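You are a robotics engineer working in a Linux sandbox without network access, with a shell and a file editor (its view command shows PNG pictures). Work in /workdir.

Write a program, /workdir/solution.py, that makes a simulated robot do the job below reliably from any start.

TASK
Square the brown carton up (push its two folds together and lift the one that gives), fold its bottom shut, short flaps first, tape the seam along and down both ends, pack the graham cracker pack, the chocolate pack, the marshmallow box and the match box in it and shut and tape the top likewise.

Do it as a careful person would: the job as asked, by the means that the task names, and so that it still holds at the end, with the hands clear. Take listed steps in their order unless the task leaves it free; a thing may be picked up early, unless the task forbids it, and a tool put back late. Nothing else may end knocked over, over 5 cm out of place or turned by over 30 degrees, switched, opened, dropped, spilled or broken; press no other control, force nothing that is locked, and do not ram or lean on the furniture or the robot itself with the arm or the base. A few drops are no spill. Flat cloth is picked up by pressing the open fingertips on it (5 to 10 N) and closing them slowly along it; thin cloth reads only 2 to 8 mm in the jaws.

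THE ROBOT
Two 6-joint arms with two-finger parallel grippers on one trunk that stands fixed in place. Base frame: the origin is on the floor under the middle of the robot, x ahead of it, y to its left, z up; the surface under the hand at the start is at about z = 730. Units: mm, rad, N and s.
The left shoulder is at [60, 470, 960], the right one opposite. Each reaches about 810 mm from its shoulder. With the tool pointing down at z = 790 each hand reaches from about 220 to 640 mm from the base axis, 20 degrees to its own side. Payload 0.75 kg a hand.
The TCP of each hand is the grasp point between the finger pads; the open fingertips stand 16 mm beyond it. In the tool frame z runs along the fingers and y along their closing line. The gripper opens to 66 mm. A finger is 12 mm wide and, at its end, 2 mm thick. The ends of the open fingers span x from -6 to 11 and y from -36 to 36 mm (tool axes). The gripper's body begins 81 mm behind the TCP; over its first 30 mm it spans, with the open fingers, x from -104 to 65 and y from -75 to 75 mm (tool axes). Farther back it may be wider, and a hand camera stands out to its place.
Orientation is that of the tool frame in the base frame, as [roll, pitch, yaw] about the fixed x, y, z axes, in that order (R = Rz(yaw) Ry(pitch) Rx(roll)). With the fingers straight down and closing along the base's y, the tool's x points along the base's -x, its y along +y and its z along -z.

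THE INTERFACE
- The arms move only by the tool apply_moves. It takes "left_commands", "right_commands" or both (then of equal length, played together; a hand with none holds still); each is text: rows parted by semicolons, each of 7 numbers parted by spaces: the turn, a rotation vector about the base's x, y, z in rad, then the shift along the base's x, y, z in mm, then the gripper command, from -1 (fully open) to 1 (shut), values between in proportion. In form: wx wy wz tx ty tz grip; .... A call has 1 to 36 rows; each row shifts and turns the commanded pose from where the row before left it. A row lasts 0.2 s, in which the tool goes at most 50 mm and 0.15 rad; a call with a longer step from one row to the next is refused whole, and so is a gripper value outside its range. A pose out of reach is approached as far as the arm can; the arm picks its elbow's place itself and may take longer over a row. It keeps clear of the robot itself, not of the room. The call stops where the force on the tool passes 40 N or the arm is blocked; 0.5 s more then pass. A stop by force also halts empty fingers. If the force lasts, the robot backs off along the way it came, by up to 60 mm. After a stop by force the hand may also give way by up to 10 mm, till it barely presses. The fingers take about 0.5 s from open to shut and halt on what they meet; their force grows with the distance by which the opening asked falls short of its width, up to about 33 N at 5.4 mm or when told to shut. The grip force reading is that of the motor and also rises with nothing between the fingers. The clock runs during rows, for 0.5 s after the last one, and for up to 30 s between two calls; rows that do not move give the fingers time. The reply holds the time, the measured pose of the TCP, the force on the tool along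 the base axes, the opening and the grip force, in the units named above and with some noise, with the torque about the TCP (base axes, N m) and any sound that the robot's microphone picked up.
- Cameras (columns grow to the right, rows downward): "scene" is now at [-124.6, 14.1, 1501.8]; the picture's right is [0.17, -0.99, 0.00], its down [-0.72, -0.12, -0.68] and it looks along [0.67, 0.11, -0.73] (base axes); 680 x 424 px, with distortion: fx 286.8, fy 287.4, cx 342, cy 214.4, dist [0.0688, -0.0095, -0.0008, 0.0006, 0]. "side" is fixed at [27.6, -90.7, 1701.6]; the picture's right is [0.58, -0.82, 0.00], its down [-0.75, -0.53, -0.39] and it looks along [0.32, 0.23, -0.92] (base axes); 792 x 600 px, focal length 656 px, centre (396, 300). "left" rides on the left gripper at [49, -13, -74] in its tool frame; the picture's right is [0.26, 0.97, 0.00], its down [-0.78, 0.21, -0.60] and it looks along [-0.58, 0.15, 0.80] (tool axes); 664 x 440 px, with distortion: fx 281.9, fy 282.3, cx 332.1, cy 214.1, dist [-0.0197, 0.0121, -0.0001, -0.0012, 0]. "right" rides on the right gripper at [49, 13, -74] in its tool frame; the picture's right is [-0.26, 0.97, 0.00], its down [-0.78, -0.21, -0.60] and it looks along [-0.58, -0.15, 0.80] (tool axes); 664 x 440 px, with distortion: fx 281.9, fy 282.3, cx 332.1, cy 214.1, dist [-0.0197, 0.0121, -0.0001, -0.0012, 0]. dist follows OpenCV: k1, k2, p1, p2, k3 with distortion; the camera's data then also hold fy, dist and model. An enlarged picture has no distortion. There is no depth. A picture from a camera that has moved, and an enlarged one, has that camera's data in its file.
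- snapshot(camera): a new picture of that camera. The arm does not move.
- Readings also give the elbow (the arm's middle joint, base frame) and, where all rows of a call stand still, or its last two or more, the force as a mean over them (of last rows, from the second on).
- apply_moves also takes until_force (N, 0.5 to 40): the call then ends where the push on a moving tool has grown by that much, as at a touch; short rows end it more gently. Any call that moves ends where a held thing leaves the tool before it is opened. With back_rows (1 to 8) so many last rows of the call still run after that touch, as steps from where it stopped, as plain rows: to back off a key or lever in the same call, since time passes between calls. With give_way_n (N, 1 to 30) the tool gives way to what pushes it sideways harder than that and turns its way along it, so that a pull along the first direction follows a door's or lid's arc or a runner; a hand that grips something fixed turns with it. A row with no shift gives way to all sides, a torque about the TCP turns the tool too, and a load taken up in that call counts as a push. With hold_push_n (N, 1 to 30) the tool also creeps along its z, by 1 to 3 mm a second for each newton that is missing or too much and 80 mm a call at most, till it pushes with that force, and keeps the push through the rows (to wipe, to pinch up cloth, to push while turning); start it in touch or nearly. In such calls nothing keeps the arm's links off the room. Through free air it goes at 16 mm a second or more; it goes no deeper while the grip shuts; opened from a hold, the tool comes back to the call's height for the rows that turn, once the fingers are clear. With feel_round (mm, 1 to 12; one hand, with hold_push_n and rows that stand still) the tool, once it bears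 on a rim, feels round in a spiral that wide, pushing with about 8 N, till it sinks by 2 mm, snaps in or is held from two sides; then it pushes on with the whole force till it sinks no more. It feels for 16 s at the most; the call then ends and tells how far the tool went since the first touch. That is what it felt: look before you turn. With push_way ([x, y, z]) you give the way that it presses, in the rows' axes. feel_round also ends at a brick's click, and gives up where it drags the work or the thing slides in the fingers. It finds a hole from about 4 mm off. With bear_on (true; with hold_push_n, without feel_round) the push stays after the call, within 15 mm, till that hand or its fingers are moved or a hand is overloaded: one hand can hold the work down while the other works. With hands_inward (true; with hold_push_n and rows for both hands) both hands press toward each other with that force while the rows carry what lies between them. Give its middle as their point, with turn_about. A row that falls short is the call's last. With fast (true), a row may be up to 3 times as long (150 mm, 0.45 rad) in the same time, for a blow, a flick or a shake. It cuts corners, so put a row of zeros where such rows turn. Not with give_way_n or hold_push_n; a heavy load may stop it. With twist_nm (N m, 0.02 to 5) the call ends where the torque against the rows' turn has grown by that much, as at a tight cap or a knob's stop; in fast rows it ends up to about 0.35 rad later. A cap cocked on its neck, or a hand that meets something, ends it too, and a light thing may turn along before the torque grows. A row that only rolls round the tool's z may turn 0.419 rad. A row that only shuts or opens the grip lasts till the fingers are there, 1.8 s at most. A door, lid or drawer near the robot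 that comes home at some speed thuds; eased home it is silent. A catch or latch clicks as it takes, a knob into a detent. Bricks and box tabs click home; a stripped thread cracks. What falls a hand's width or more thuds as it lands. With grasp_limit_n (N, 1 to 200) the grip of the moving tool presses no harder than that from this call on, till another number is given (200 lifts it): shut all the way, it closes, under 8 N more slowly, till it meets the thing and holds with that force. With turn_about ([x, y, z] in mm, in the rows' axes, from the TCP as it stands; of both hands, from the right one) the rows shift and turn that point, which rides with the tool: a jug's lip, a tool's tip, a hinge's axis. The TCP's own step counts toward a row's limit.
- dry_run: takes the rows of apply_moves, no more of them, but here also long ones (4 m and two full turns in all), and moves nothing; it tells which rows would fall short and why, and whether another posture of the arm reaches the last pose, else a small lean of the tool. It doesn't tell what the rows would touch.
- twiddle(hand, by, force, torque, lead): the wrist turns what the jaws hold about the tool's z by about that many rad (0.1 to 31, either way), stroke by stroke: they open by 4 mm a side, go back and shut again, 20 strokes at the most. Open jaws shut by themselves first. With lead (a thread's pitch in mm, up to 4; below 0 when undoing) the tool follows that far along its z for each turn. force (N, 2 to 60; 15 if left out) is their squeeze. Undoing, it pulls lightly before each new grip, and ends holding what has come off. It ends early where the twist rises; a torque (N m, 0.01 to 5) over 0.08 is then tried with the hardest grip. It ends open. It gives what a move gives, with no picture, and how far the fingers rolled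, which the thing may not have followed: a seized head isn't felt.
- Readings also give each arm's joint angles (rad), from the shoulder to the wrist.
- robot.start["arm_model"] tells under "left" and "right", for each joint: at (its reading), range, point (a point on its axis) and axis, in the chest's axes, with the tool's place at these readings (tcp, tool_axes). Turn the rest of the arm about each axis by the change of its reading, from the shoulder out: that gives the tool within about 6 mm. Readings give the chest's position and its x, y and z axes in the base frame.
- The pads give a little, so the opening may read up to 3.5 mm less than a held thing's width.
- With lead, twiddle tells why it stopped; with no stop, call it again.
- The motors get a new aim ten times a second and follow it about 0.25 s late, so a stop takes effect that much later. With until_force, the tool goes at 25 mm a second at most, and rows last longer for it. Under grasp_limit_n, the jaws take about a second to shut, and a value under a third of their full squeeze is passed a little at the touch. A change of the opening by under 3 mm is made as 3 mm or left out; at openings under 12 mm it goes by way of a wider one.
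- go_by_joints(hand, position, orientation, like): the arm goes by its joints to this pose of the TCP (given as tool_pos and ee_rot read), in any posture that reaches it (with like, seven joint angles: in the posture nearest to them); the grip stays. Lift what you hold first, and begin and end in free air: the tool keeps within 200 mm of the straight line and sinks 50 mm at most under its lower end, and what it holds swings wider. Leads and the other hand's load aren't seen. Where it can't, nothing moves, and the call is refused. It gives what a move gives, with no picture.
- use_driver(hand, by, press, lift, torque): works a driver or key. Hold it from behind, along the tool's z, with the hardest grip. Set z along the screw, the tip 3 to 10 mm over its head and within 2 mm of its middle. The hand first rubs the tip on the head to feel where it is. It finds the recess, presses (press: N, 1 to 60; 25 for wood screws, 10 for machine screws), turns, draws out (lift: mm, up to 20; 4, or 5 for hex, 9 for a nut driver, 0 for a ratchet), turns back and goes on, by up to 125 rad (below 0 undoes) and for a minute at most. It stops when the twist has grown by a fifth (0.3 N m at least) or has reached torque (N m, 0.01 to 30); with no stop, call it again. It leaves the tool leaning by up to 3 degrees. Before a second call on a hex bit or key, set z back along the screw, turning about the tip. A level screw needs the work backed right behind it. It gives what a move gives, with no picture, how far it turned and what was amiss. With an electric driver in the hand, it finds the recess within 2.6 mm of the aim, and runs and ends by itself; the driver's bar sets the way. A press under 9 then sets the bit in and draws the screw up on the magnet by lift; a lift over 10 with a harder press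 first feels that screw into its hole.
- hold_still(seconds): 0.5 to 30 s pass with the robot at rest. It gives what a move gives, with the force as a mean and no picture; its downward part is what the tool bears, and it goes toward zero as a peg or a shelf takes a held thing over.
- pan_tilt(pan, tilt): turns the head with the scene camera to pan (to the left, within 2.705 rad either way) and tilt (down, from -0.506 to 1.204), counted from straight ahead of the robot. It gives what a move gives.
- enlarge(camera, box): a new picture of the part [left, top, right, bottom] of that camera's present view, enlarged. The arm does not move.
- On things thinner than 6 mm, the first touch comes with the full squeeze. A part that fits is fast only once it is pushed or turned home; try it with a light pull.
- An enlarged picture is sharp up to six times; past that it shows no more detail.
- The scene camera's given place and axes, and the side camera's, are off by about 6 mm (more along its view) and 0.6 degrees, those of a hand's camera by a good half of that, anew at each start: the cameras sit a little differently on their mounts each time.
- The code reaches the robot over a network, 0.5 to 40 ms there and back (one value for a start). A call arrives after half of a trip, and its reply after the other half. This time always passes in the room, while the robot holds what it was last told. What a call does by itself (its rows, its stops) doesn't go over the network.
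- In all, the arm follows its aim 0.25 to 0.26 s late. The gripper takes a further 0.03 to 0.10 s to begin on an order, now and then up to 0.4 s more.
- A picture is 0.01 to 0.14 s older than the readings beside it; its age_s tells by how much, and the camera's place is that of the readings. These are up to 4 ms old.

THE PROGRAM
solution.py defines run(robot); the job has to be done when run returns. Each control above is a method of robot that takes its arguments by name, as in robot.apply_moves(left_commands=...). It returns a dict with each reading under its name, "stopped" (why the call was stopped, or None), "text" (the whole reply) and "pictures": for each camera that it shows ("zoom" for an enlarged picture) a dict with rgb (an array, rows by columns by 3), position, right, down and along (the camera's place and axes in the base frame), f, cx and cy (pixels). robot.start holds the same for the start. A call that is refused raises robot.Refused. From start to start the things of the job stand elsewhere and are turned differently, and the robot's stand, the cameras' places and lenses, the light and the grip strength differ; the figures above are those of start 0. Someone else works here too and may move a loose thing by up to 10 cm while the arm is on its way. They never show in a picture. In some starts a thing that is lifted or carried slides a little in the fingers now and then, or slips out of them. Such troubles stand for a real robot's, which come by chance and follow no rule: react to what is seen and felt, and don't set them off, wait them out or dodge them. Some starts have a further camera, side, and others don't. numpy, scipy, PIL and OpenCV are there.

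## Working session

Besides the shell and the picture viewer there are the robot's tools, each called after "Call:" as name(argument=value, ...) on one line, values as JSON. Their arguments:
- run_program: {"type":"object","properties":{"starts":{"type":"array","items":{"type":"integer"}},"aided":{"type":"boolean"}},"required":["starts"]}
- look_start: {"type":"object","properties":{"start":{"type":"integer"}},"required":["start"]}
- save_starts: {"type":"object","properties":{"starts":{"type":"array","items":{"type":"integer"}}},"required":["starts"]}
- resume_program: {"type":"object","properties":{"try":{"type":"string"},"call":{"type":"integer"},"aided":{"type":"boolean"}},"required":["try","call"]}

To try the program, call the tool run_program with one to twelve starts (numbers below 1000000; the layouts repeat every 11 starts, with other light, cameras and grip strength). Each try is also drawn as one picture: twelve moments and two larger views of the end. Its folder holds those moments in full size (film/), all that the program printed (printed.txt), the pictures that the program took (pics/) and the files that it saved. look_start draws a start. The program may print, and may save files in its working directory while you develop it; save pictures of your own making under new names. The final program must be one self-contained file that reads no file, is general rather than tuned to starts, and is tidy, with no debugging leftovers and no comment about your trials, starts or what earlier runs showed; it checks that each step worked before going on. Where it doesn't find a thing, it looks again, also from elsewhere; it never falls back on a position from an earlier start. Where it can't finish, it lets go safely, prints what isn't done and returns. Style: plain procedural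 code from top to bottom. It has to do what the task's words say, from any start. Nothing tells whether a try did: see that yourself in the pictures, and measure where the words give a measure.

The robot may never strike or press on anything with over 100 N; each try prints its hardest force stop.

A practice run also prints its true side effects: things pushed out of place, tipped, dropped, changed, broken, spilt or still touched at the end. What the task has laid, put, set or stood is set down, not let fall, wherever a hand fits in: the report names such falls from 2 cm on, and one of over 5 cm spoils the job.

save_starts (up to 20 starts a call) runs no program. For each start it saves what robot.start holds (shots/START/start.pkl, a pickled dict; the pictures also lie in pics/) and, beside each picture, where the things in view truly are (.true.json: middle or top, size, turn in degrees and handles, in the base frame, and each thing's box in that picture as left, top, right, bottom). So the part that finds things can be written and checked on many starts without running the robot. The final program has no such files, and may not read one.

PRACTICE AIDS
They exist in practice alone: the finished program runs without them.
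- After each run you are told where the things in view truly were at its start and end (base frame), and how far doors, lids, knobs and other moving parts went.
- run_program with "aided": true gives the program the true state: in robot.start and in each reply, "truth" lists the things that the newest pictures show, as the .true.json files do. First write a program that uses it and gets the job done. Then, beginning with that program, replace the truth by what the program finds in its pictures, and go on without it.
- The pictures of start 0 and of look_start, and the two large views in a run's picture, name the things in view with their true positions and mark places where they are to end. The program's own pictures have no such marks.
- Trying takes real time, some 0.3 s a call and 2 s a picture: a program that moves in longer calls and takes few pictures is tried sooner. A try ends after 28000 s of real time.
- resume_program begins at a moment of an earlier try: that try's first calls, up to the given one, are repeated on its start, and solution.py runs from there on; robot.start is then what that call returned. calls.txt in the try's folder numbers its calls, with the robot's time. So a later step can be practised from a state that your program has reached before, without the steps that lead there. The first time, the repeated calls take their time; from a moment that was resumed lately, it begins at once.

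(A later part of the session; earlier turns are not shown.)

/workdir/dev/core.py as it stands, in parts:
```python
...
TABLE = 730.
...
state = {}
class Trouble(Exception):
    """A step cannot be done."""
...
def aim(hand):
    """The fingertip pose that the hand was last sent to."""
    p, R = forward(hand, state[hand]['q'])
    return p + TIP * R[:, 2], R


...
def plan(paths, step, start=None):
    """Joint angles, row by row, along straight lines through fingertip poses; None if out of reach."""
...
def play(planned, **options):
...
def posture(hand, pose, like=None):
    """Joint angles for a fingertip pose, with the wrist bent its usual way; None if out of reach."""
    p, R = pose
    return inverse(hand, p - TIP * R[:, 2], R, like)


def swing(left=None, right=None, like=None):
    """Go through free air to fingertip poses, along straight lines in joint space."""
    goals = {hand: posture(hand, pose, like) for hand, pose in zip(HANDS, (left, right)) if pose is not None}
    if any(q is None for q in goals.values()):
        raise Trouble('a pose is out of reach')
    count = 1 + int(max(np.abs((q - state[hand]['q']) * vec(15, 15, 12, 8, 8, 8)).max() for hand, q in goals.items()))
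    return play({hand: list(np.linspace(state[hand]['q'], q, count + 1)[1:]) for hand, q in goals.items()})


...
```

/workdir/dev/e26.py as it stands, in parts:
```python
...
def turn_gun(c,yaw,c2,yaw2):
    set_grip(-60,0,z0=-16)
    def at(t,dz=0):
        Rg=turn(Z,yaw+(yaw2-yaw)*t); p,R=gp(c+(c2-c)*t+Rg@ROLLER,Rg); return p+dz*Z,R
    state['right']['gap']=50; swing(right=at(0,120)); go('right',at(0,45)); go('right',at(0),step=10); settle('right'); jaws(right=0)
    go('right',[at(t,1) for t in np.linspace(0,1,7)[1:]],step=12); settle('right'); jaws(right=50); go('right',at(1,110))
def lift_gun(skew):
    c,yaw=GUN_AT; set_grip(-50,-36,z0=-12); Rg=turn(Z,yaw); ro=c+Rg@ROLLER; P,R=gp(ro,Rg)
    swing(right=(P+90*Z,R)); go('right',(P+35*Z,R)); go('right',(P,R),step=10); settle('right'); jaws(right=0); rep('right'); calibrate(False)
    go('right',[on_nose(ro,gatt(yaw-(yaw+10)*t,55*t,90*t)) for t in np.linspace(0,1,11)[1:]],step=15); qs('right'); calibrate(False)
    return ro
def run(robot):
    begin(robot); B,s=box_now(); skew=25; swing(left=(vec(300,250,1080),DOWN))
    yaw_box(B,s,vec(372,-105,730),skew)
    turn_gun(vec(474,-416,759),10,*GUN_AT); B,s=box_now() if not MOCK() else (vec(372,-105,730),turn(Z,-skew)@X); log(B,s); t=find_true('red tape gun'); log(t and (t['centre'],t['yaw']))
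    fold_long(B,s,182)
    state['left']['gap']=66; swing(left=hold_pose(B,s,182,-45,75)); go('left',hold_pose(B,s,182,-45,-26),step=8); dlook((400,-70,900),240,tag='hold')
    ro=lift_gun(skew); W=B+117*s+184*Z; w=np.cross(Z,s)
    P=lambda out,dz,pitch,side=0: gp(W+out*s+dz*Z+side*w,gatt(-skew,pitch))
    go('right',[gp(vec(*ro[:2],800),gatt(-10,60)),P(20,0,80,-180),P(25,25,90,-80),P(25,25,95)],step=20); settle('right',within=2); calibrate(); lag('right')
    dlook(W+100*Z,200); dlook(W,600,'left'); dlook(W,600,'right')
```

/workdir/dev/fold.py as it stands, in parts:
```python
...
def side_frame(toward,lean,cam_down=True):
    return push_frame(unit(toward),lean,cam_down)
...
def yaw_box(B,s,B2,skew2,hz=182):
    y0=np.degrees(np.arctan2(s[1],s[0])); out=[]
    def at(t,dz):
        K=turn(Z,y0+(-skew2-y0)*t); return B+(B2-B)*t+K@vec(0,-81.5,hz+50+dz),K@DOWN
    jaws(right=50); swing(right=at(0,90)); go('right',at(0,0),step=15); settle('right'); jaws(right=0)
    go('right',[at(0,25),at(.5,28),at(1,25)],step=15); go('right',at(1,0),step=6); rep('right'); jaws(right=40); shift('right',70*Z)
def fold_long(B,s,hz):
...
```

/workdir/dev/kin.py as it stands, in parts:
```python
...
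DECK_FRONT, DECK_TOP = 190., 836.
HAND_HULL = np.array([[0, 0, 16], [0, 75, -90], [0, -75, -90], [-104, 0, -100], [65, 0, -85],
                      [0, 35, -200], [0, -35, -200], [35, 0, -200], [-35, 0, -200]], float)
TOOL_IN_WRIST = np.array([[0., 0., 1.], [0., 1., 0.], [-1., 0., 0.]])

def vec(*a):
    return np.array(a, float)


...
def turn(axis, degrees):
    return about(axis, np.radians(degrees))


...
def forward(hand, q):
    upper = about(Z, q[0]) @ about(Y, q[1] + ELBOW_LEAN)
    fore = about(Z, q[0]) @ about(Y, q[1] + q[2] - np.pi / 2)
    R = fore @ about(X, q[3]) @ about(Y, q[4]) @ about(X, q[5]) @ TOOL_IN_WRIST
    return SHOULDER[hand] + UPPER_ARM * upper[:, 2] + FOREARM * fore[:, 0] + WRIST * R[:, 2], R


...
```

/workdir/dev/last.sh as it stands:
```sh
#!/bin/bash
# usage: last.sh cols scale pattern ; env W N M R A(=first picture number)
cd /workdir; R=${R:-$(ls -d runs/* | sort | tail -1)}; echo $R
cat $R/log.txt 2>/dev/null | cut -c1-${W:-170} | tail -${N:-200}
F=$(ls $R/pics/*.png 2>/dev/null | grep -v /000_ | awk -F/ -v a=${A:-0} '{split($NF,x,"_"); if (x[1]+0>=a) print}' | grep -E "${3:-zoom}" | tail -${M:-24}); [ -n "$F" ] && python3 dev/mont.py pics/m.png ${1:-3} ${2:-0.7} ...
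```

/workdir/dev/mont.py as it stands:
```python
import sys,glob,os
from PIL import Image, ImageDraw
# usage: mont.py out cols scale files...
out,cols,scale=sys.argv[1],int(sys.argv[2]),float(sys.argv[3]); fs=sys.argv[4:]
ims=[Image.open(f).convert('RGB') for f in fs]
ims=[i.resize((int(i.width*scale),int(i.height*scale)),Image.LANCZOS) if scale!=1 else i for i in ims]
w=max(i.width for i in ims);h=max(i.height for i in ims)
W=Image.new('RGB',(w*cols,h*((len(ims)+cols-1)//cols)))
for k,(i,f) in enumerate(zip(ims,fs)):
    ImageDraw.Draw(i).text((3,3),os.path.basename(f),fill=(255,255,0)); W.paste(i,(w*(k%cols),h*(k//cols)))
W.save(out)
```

```bash
cd /workdir && cat >> dev/core.py <<'E'


def clear(hand, postures):
    """Whether the hand stays off the carton, and well above the table, in all these postures."""
    for q in postures:
        p, R = forward(hand, q)
        hull = p + HAND_POINTS @ R.T
        if np.any(hull[:, 2] < TABLE + 68) or np.any((hull[:, 0] < DECK_FRONT) & (hull[:, 2] < DECK_TOP)):
            return False
        if 'bulk' in state:
            middle, seam, size = state['bulk']
            local = (hull - middle) @ np.column_stack([seam, np.cross(Z, seam), Z])
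            if np.any(np.all(np.abs(local) < size + 12, axis=1)):
                return False
    return True


def travel(hand, pose, like=None):
    """Go to a fingertip pose, over the carton and the things on the table."""
    start, goal = state[hand]['q'], posture(hand, pose, like)
    if goal is None:
        raise Trouble('a pose is out of reach')
    for first, last in sorted(((a, b) for a in range(0, 300, 40) for b in range(0, 300, 40)), key=sum):
        rise = plan({hand: [(aim(hand)[0] + first * Z, aim(hand)[1])]}, 30.)
        sink = plan({hand: [(pose[0] + last * Z, pose[1])]}, 30., {hand: goal})
        if rise and sink:
            across = blend(rise[hand][-1], sink[hand][-1])
            if clear(hand, across):
                return play({hand: (rise[hand] if first else []) + across + (sink[hand][-2::-1] + [goal] if last else [])})
    raise Trouble('the %s hand finds no free way' % hand)
E
python3 - <<'E'
s=open('/workdir/dev/core.py').read()
s=s.replace('''def swing(left=None''','''def blend(start, goal):
    """Postures, row by row, along a straight line in joint space."""
    count = 1 + int(np.abs((goal - start) * vec(15, 15, 12, 8, 8, 8)).max())
    return list(np.linspace(start, goal, count + 1)[1:])


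def swing(left=None''')
open('/workdir/dev/core.py','w').write(s)
s=open('/workdir/dev/kin.py').read()
s=s.replace("TOOL_IN_WRIST = ","HAND_POINTS = np.array([a + (b - a) * t for a in HAND_HULL for b in HAND_HULL for t in (0, 0.25, 0.5)])\nTOOL_IN_WRIST = ")
open('/workdir/dev/kin.py','w').write(s)
s=open('/workdir/dev/e26.py').read()
s=s.replace("swing(right=at(0,120))","travel('right',at(0,120))").replace("    swing(right=(P+90*Z,R));","    state['right']['gap']=50; travel('right',(P+90*Z,R));")
s=s.replace("    yaw_box(B,s,vec(372,-105,730),skew)\n","    yaw_box(B,s,vec(372,-105,730),skew); state['bulk']=(vec(372,-105,730),turn(Z,-skew)@X,vec(120,86,265))\n")
s=s.replace("    fold_long(B,s,182)\n","    travel('right',(B-130*np.cross(Z,s)+310*Z,side_frame(np.cross(Z,s)-.2*s,48))); fold_long(B,s,182); state['bulk']=(B,s,vec(120,86,190))\n")
open('/workdir/dev/e26.py','w').write(s)
E
dev/mk.sh dev/fold.py dev/gn2.py dev/e26.py; python3 -W ignore dev/mock.py 10 v 2>&1| grep -E "mock ok|line .* in (run|lift|turn_g|fold|yaw)|Error|peek" -A1 | cut -c1-190
```

```text
mock ok 31 calls 69.7 s
 r tip[ 337.6 -178.9  962. ] err[0. 0. 0.] F[-0.3 -0.2 -0.1] gap0 
```

Call:
resume_program(try="043_start10", call=141, aided=true)

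```text
start 10: the program ran to its end; ended at 333 s after 70 calls; force stops 1, the hardest at 43 N; side effects: campfire box right bottom is still touched; campfire box front bottom is still touched; campfire gun is still touched; picture: runs/058_start10/film.png
truly, at the start (base frame, mm): brown carton middle [460.0, 10.0, 732.0], turned -90.0 degrees; graham cracker pack middle [320.0, 268.0, 750.0], turned 77.0 degrees; brown carton inside top [415.0, 10.0, 813.0], turned -90.0 degrees; chocolate pack middle [426.0, 298.0, 743.0], turned 97.0 degrees; marshmallow box middle [516.0, 245.0, 751.0], turned -89.0 degrees; match box middle [670.0, 260.0, 743.0], turned 36.0 degrees; brown carton front bottom flap middle [369.0, 10.0, 732.0], turned to 0.0 degrees (shut 90.0, open 0.0); brown carton left bottom flap middle [373.0, 45.0, 738.0], turned to 0.0 degrees (shut 90.0, open 0.0); brown carton back bottom flap middle [369.0, -150.0, 741.0], turned to 0.0 degrees (shut 90.0, open 0.0); brown carton left wall middle [460.0, 45.0, 738.0], turned to 2.0 degrees (shut 90.0, open 0.0); brown carton back wall middle [460.0, -150.0, 741.0], turned to 178.0 degrees (shut 90.0, open 0.0); brown carton right bottom flap middle [373.0, -185.0, 735.0], turned to -0.0 degrees (shut 90.0, open 0.0); brown carton left top flap middle [547.0, 45.0, 738.0], turned to 0.0 degrees (shut 90.0, open 0.0); brown carton front top flap middle [551.0, 10.0, 732.0], turned to 0.0 degrees (shut 90.0, open 0.0); brown carton back top flap middle [551.0, -150.0, 741.0], turned to 0.0 degrees (shut 90.0, open 0.0)
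truly, at the end (base frame, mm): brown carton middle [393.0, -26.0, 861.0], turned 170.0 degrees; graham cracker pack middle [320.0, 268.0, 750.0], turned 77.0 degrees; brown carton inside top [379.0, -107.0, 906.0], turned 170.0 degrees; chocolate pack middle [426.0, 298.0, 743.0], turned 97.0 degrees; marshmallow box middle [516.0, 245.0, 751.0], turned -89.0 degrees; match box middle [670.0, 260.0, 743.0], turned 36.0 degrees; brown carton right bottom flap middle [304.0, -94.0, 906.0], turned to 93.3 degrees (shut 90.0, open 0.0); brown carton front bottom flap middle [386.0, -66.0, 912.0], turned to 90.5 degrees (shut 90.0, open 0.0); brown carton back bottom flap middle [370.0, -156.0, 938.0], turned to 50.8 degrees (shut 90.0, open 0.0); red tape gun middle [582.0, -152.0, 1069.0], turned -171.0 degrees; brown carton right wall middle [264.0, -87.0, 861.0], turned to 89.9 degrees (shut 90.0, open 0.0); brown carton back wall middle [365.0, -187.0, 861.0], turned to 90.1 degrees (shut 90.0, open 0.0); brown carton left bottom flap middle [454.0, -120.0, 906.0], turned to 92.4 degrees (shut 90.0, open 0.0); brown carton right top flap middle [264.0, -87.0, 774.0], turned to 0.0 degrees (shut 90.0, open 0.0); brown carton left wall middle [494.0, -127.0, 861.0], turned to 89.9 degrees (shut 90.0, open 0.0); brown carton front top flap middle [393.0, -27.0, 770.0], turned to 1.2 degrees (shut 90.0, open 0.0)
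truly, parts that move: brown carton front bottom flap turns from 90 (shut) to 0 (open) degrees: 0 at the start, 0 to 90.5 on the way, 90.5 at the end; brown carton left bottom flap turns from 90 (shut) to 0 (open) degrees: 0 at the start, 0 to 92.4 on the way, 92.4 at the end; brown carton back bottom flap turns from 90 (shut) to 0 (open) degrees: 0 at the start, -13.9 to 90.4 on the way, 50.8 at the end; brown carton left wall turns from 90 (shut) to 0 (open) degrees: 2 at the start, 2 to 90.4 on the way, 89.9 at the end; brown carton back wall turns from 90 (shut) to 0 (open) degrees: 178 at the start, 89.6 to 178 on the way, 90.1 at the end; brown carton right bottom flap turns from 90 (shut) to 0 (open) degrees: -0 at the start, -0 to 93.3 on the way, 93.3 at the end; brown carton left top flap turns from 90 (shut) to 0 (open) degrees: 0 at the start, 0 to 0 on the way, -0 at the end; brown carton front top flap turns from 90 (shut) to 0 (open) degrees: 0 at the start, 0 to 2.1 on the way, 1.2 at the end
```

```bash
cd /workdir && W=200 M=4 dev/last.sh 2 0.9; tail -1 $(ls -d runs/* | tail -1)/calls.txt
```

```text
runs/058_start10
 r tip[ 339.6 -179.7  961. ] err[ 2.  -0.9 -1. ] F[0.7 0.  7.5] gap2.7 
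   STOP stopped in row 6 (right hand): the force on the tool passed its limit at 43 N (the readings are from after the stop); the commanded pose is now the measured one []
[392. -92. 730.] [ 1.  -0.2 -0. ]
([481.0, -450.0, 759.0], 60.0)
 l tip[398.1 -75.9 931.4] err[ 1.7 -2.9 19.3] F[-1.9  2.2 11.5] gap0.0 
 r tip[ 390.3 -106.7  924.6] err[ 2.7  4.3 12.6] F[ 0.7 -1.2 13.1] gap0.0 
   T  C[398, -22, 861] yaw168 tilt90 fbf=90 bbf=90 lbf=90 rbf=90 lw=90 btf=5
   T held C[398, -20, 861] yaw168 tilt90 bbf=53 fbf=53 lbf=88 rbf=88 lw=90 ftf=2
   ASTRAY left [349.4 -88.9 919.1] [ 1.2 -7.1 26.9]
   T hold C[393, -26, 861] yaw170 tilt90 rbf=93 fbf=90 bbf=51 lbf=90 lw=90
 r tip[ 470.5 -505.3  747.3] err[-0.1 -3.   0.3] F[1.7 0.3 1.1] gap21.9 
inhand (gun axes) roller off [1.6 1.9 0.3] turn [-0.  -0.2 -0.8]
  q right [-0.04, 0.27, 2.06, 1.53, 0.86, 0.22]
inhand (gun axes) roller off [  3.7 -10.5  16.6] turn [-2.2 -4.1 -0.7]
inhand (gun axes) roller off [ 6.  -1.8 10.9] turn [ 0.4 -3.1  0.2]
 q [0.37, 0.49, 0.9, 0.72, 1.13, 2.33] cmd-meas mrad [1, -58, -24, 14, -1, -6] aim-meas [-2, 2, -5, 3, 3, -10] mm [-11.  -2.  46.] F [-0. -0. -6.]
   T  C[393, -26, 861] yaw170 tilt90 rbf=93 fbf=90 bbf=51 gun[582, -152, 1069] yaw-171 tilt87 lbf=92 lw=90
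   T  C[393, -26, 861] yaw170 tilt90 rbf=93 fbf=90 bbf=51 gun[582, -152, 1069] yaw-171 tilt87 lbf=92 lw=90
   T  C[393, -26, 861] yaw170 tilt90 rbf=93 fbf=90 bbf=51 gun[582, -152, 1069] yaw-171 tilt87 lbf=92 lw=90
211 333.0 s enlarge
```

View /workdir/pics/m.png

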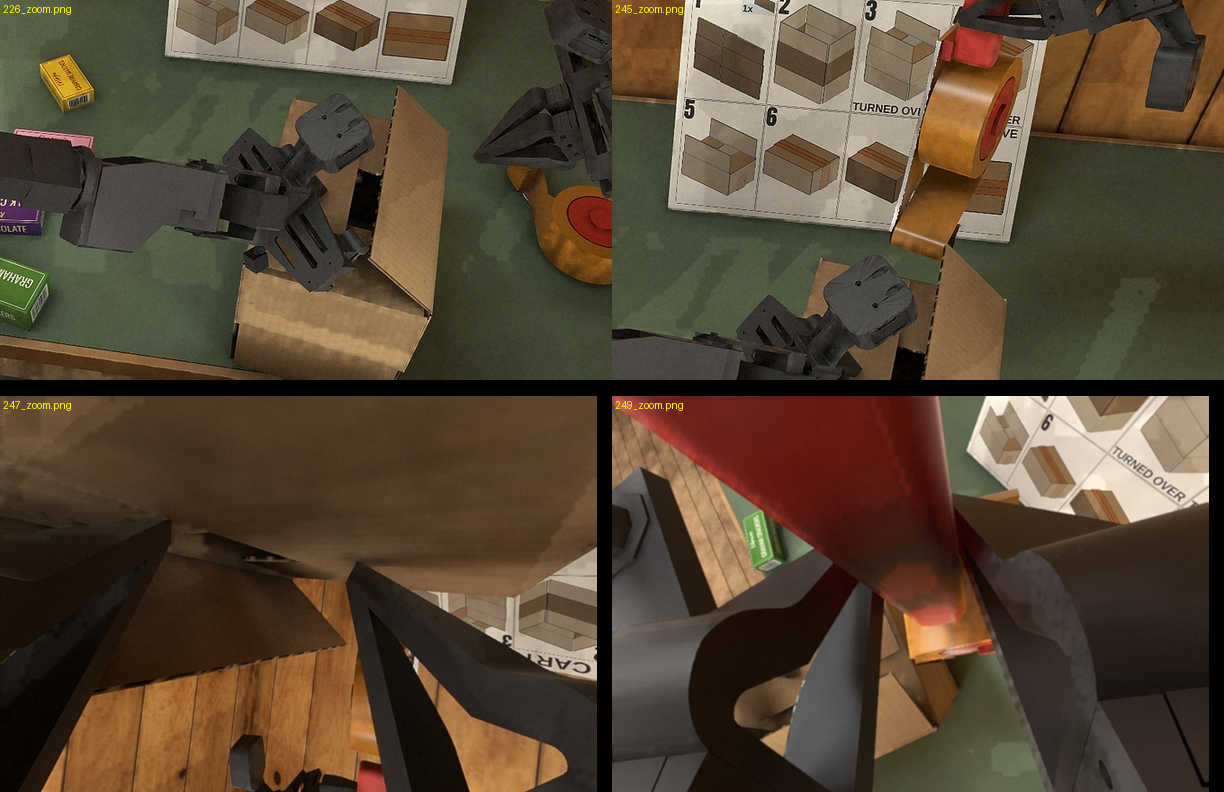

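```bash
cd /workdir; ls; ls dev
```

```text
__pycache__
dev
pics
runs
shots
solution.py
start0
core.py
dbg.py
e1.py
e10.py
e11.py
e12.py
e13.py
e14.py
e15.py
e16.py
e17.py
e18.py
e19.py
e2.py
e20.py
e21.py
e22.py
e23.py
e24.py
e25.py
e26.py
e3.py
e4.py
e5.py
e6.py
e7.py
e8.py
e9.py
fit1.py
fit2.py
fold.py
geo.py
gn.py
gn2.py
kin.py
last.sh
lay.py
lib0.py
mk.sh
mock.py
mont.py
sq.py
two.py
up.py
```

```bash
cd /workdir; cat dev/kin.py dev/core.py
```

```text
import numpy as np
from scipy.spatial.transform import Rotation

HANDS = ('left', 'right')
X, Y, Z = np.eye(3)
SHOULDER = {'left': np.array([60., 470., 960.]), 'right': np.array([60., -470., 960.])}
JOINT_SIGN = {'left': np.array([-1, 1, 1, -1, 1, -1]), 'right': np.ones(6)}
JOINT_LOW = np.array([-3.03, -1.79, 0.06, -3.03, -1.81, -3.03])
JOINT_HIGH = np.array([3.03, 1.20, 3.08, 3.03, 2.17, 3.03])
UPPER_ARM, ELBOW_LEAN, FOREARM, WRIST = 305.85, 0.196, 300., 199.7
TIP = 16.
DECK_FRONT, DECK_TOP = 190., 836.
HAND_HULL = np.array([[0, 0, 16], [0, 75, -90], [0, -75, -90], [-104, 0, -100], [65, 0, -85],
                      [0, 35, -200], [0, -35, -200], [35, 0, -200], [-35, 0, -200]], float)
HAND_POINTS = np.array([a + (b - a) * t for a in HAND_HULL for b in HAND_HULL for t in (0, 0.25, 0.5)])
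TOOL_IN_WRIST = np.array([[0., 0., 1.], [0., 1., 0.], [-1., 0., 0.]])


def vec(*a):
    return np.array(a, float)


def unit(v):
    return np.asarray(v, float) / np.linalg.norm(v)


def about(axis, angle):
    """Rotation by an angle in rad about a unit axis."""
    x, y, z = axis
    k = np.array([[0, -z, y], [z, 0, -x], [-y, x, 0]])
    return np.eye(3) + np.sin(angle) * k + (1 - np.cos(angle)) * k @ k


def turn(axis, degrees):
    return about(axis, np.radians(degrees))


def rotvec(R):
    return Rotation.from_matrix(R).as_rotvec()


def wrap(a):
    return (a + np.pi) % (2 * np.pi) - np.pi


def forward(hand, q):
    upper = about(Z, q[0]) @ about(Y, q[1] + ELBOW_LEAN)
    fore = about(Z, q[0]) @ about(Y, q[1] + q[2] - np.pi / 2)
    R = fore @ about(X, q[3]) @ about(Y, q[4]) @ about(X, q[5]) @ TOOL_IN_WRIST
    return SHOULDER[hand] + UPPER_ARM * upper[:, 2] + FOREARM * fore[:, 0] + WRIST * R[:, 2], R


def inverse(hand, p, R, like):
    """Joint angles for a pose, in the posture nearest to `like`; None where there are none."""
    w = p - WRIST * R[:, 2] - SHOULDER[hand]
    d = np.linalg.norm(w)
    hull = p + HAND_HULL @ R.T
    if not 120 < d < UPPER_ARM + FOREARM - 3 or np.any((hull[:, 0] < DECK_FRONT) & (hull[:, 2] < DECK_TOP)):
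        return None
    heading = np.arctan2(w[1], w[0])
    lean = np.arctan2(np.hypot(w[0], w[1]), w[2])
    at_shoulder = np.arccos((UPPER_ARM ** 2 + d * d - FOREARM ** 2) / (2 * UPPER_ARM * d))
    at_elbow = np.arccos((UPPER_ARM ** 2 + FOREARM ** 2 - d * d) / (2 * UPPER_ARM * FOREARM))
    q1 = lean - at_shoulder - ELBOW_LEAN
    q2 = np.pi - at_elbow + ELBOW_LEAN
    M = (about(Z, heading) @ about(Y, q1 + q2 - np.pi / 2)).T @ R @ TOOL_IN_WRIST.T
    q4 = np.arccos(np.clip(M[0, 0], -1, 1))
    q3, q5 = np.arctan2(M[1, 0], -M[2, 0]), np.arctan2(M[0, 1], M[0, 2])
    q = vec(heading, q1, q2, q3, q4, q5)
    if like is not None:
        wrists = [like[3:] + wrap(wrist - like[3:]) for wrist in (q[3:], vec(q3 + np.pi, -q4, q5 + np.pi))]
        q[3:] = min(wrists, key=lambda wrist: np.abs(wrist - like[3:]).sum())
    return q if np.all(q > JOINT_LOW) and np.all(q < JOINT_HIGH) else None


def follow(hand, tips, R, q):
    """The next posture on a path; where the wrist is nearly straight, the tool may lean a little off."""
    wanted = R
    for _ in range(4):
        reached = inverse(hand, tips - TIP * R[:, 2], R, q)
        if reached is None or abs(reached[3] - q[3]) < 0.3:
            break
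        roll = q[3] + np.clip(reached[3] - q[3], -0.2, 0.2)
        fore = about(Z, reached[0]) @ about(Y, reached[1] + reached[2] - np.pi / 2) @ about(X, roll)
        bend = np.arctan2(-fore[:, 2] @ wanted[:, 2], fore[:, 0] @ wanted[:, 2])
        rest = (fore @ about(Y, bend)).T @ wanted @ TOOL_IN_WRIST.T
        R = fore @ about(Y, bend) @ about(X, np.arctan2(rest[2, 1], rest[1, 1])) @ TOOL_IN_WRIST
    if reached is None or np.abs(reached - q).max() > 0.5 or R[:, 2] @ wanted[:, 2] < 0.99:
        return None
    return reached


# ---------------------------------------------------------------- moving the arms

TABLE = 730.
DOWN = np.diag([-1., 1., -1.])
state = {}


class Trouble(Exception):
    """A step cannot be done."""


def frame(z, y):
    """Tool orientation with the fingers along z, closing as nearly along y as can be."""
    z = unit(z)
    y = unit(y - z * (y @ z))
    return np.column_stack([np.cross(y, z), y, z])


def leaning(toward, degrees):
    """Finger direction: down, with the tips ahead in a level direction."""
    return -Z * np.cos(np.radians(degrees)) + toward * np.sin(np.radians(degrees))


def tip_pose(hand):
    """Where the fingertips' end is read to be, and the tool's orientation."""
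    reading = state['reading']
    R = Rotation.from_euler('xyz', reading[hand + '_ee_rot']).as_matrix()
    return np.array(reading[hand + '_tool_pos']) + TIP * R[:, 2], R


def tip(hand):
    return tip_pose(hand)[0]


def force(hand):
    return np.array(state['reading'][hand + '_contact_force'])


def gap(hand):
    return state['reading'][hand + '_finger_gap']


def joints(hand):
    rough = np.array(state['reading'][hand + '_joint angles'])[[0, 1, 3, 4, 5, 6]] * JOINT_SIGN[hand]
    p, R = tip_pose(hand)
    fine = inverse(hand, p - TIP * R[:, 2], R, rough)
    return rough if fine is None or np.abs(fine - rough).max() > 0.05 else fine


def aim(hand):
    """The fingertip pose that the hand was last sent to."""
    p, R = forward(hand, state[hand]['q'])
    return p + TIP * R[:, 2], R


def with_play(hand):
    """The joint command that brings a joint to its aim against friction and sag."""
    arm = state[hand]
    q = arm['q']
    p, R = forward(hand, q)
    elbow = UPPER_ARM * np.sin(q[1] + ELBOW_LEAN) / 100
    load = np.linalg.norm((p - 100 * R[:, 2] - SHOULDER[hand])[:2]) / 100
    up = vec(3.5, 11.5 - 4.9 * elbow - 0.4 * load, -1.5, 4, 10, 4) / 1000
    down = vec(-3, -9.5 - 6.5 * elbow - 4 * load, -19, -4, 0, -4) / 1000
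    return np.clip(q + arm['trim'] + (up + down) / 2 + arm['way'] * (up - down) / 2, JOINT_LOW, JOINT_HIGH)


def next_rows(hands):
    """The rows that take the hands' commanded poses to their joint commands."""
    steps = {}
    for hand in hands:
        arm = state[hand]
        p, R = forward(hand, with_play(hand))
        steps[hand] = np.r_[rotvec(R @ arm['sent'][1].T), p - arm['sent'][0]]
        arm['sent'] = p, R
    count = 1 + int(max(max(np.linalg.norm(s[:3]) / 0.148, np.linalg.norm(s[3:]) / 49) for s in steps.values()))
    return {hand: [' '.join('%.5f' % v for v in np.r_[s / count, np.clip(1 - state[hand]['gap'] / 33, -1, 1)])] * count
            for hand, s in steps.items()}


def take_over(hand):
    """Give the hand a known commanded pose, where it has come to rest."""
    p, R = tip_pose(hand)
    p = p - TIP * R[:, 2] + 3 * Z
    try:
        state['reading'] = state['robot'].go_by_joints(hand=hand, position=list(p),
                                                       orientation=list(state['reading'][hand + '_ee_rot']))
    except state['robot'].Refused:
        pass
    state[hand].update(q=joints(hand), way=np.zeros(6), trim=np.zeros(6), sent=(p, R))


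def send(rows, **options):
    """Play rows for one or both hands; True unless the robot stopped them."""
    for first in range(0, len(next(iter(rows.values()))), 36):
        commands = {hand + '_commands': ';'.join(r[first:first + 36]) for hand, r in rows.items()}
        state['reading'] = state['robot'].apply_moves(**commands, **options)
        if state['reading']['stopped'] or 'out of reach' in state['reading']['text']:
            note(state['reading'])
            for hand in HANDS:
                take_over(hand)
            return False
    return True


def plan(paths, step, start=None):
    """Joint angles, row by row, along straight lines through fingertip poses; None if out of reach."""
    q = {hand: state[hand]['q'] if start is None else start[hand] for hand in paths}
    planned = {hand: [] for hand in paths}
    for k in range(max(len(path) for path in paths.values())):
        legs, count = {}, 1
        for hand, path in paths.items():
            p, R = forward(hand, q[hand])
            p = p + TIP * R[:, 2]
            goal, attitude = path[min(k, len(path) - 1)]
            legs[hand] = p, R, goal - p, rotvec(attitude @ R.T)
            count = max(count, np.linalg.norm(goal - p) / step, np.linalg.norm(legs[hand][3]) * 330 / step)
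        count = int(np.ceil(count - 1e-3))
        for hand, (p, R, shift, spin) in legs.items():
            for part in np.arange(1, count + 1) / count:
                attitude = Rotation.from_rotvec(spin * part).as_matrix() @ R
                reached = follow(hand, p + shift * part, attitude, q[hand])
                if reached is None:
                    return None
                q[hand] = reached
                planned[hand].append(reached)
    return planned


def play(planned, **options):
    rows = {hand: [] for hand in planned}
    for postures in zip(*planned.values()):
        for hand, q in zip(planned, postures):
            arm = state[hand]
            change = q - arm['q']
            arm['way'] = np.clip(arm['way'] + change / 0.001, -1, 1)
            arm['trim'] = arm['trim'] * np.exp(-np.abs(change).max() / 0.5)
            arm['q'] = q
        for hand, more in next_rows(planned).items():
            rows[hand] += more
    return send(rows, **options)


def move(left=None, right=None, step=30., **options):
    """Move one or both hands through fingertip poses (position, orientation), in step with each other."""
    paths = {hand: path if isinstance(path, list) else [path]
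             for hand, path in zip(HANDS, (left, right)) if path is not None}
    planned = plan(paths, step)
    if planned is None:
        raise Trouble('a pose is out of reach')
    return play(planned, **options)


def go(hand, path, step=30., **options):
    return move(**{hand: path}, step=step, **options)


def shift(hand, by, step=30.):
    p, R = aim(hand)
    return go(hand, (p + by, R), step)


def settle(*hands, within=1.0):
    """Trim the joint commands of free hands till the tips read where they were sent."""
    for _ in range(5):
        astray = [hand for hand in hands if np.linalg.norm(tip(hand) - aim(hand)[0]) > within]
        for hand in astray:
            arm = state[hand]
            error = np.clip(arm['q'] - joints(hand), -0.03, 0.03)
            off = np.abs(error) > vec(1, 1, 1.3, 3, 2.5, 8) * within / 1000
            onward = error * arm['way'] > 0
            arm['trim'] = arm['trim'] + off * error * np.where(onward, 0.9, 0.4)
            arm['way'] = np.where(off, np.sign(error), arm['way'])
        if not astray or not send(next_rows(astray)):
            return


def jaws(left=None, right=None, **options):
    """Set the openings, in mm."""
    openings = {hand: opening for hand, opening in zip(HANDS, (left, right)) if opening is not None}
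    for hand, opening in openings.items():
        state[hand]['gap'] = opening
    return send(next_rows(openings), **options)


def posture(hand, pose, like=None):
    """Joint angles for a fingertip pose, with the wrist bent its usual way; None if out of reach."""
    p, R = pose
    return inverse(hand, p - TIP * R[:, 2], R, like)


def blend(start, goal):
    """Postures, row by row, along a straight line in joint space."""
    count = 1 + int(np.abs((goal - start) * vec(15, 15, 12, 8, 8, 8)).max())
    return list(np.linspace(start, goal, count + 1)[1:])


def swing(left=None, right=None, like=None):
    """Go through free air to fingertip poses, along straight lines in joint space."""
    goals = {hand: posture(hand, pose, like) for hand, pose in zip(HANDS, (left, right)) if pose is not None}
    if any(q is None for q in goals.values()):
        raise Trouble('a pose is out of reach')
    count = 1 + int(max(np.abs((q - state[hand]['q']) * vec(15, 15, 12, 8, 8, 8)).max() for hand, q in goals.items()))
    return play({hand: list(np.linspace(state[hand]['q'], q, count + 1)[1:]) for hand, q in goals.items()})


def begin(robot):
    state.update(robot=robot, reading=robot.start)
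    for hand in HANDS:
        state[hand] = {'gap': 66. if gap(hand) > 63 else max(gap(hand) - 8, 0)}
        take_over(hand)


def clear(hand, postures):
    """Whether the hand stays off the carton, and well above the table, in all these postures."""
    for q in postures:
        p, R = forward(hand, q)
        hull = p + HAND_POINTS @ R.T
        if np.any(hull[:, 2] < TABLE + 68) or np.any((hull[:, 0] < DECK_FRONT) & (hull[:, 2] < DECK_TOP)):
            return False
        if 'bulk' in state:
            middle, seam, size = state['bulk']
            local = (hull - middle) @ np.column_stack([seam, np.cross(Z, seam), Z])
            if np.any(np.all(np.abs(local) < size + 12, axis=1)):
                return False
    return True


def travel(hand, pose, like=None):
    """Go to a fingertip pose, over the carton and the things on the table."""
    start, goal = state[hand]['q'], posture(hand, pose, like)
    if goal is None:
        raise Trouble('a pose is out of reach')
    for first, last in sorted(((a, b) for a in range(0, 300, 40) for b in range(0, 300, 40)), key=sum):
        rise = plan({hand: [(aim(hand)[0] + first * Z, aim(hand)[1])]}, 30.)
        sink = plan({hand: [(pose[0] + last * Z, pose[1])]}, 30., {hand: goal})
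        if rise and sink:
            across = blend(rise[hand][-1], sink[hand][-1])
            if clear(hand, across):
                return play({hand: (rise[hand] if first else []) + across + (sink[hand][-2::-1] + [goal] if last else [])})
    raise Trouble('the %s hand finds no free way' % hand)
```

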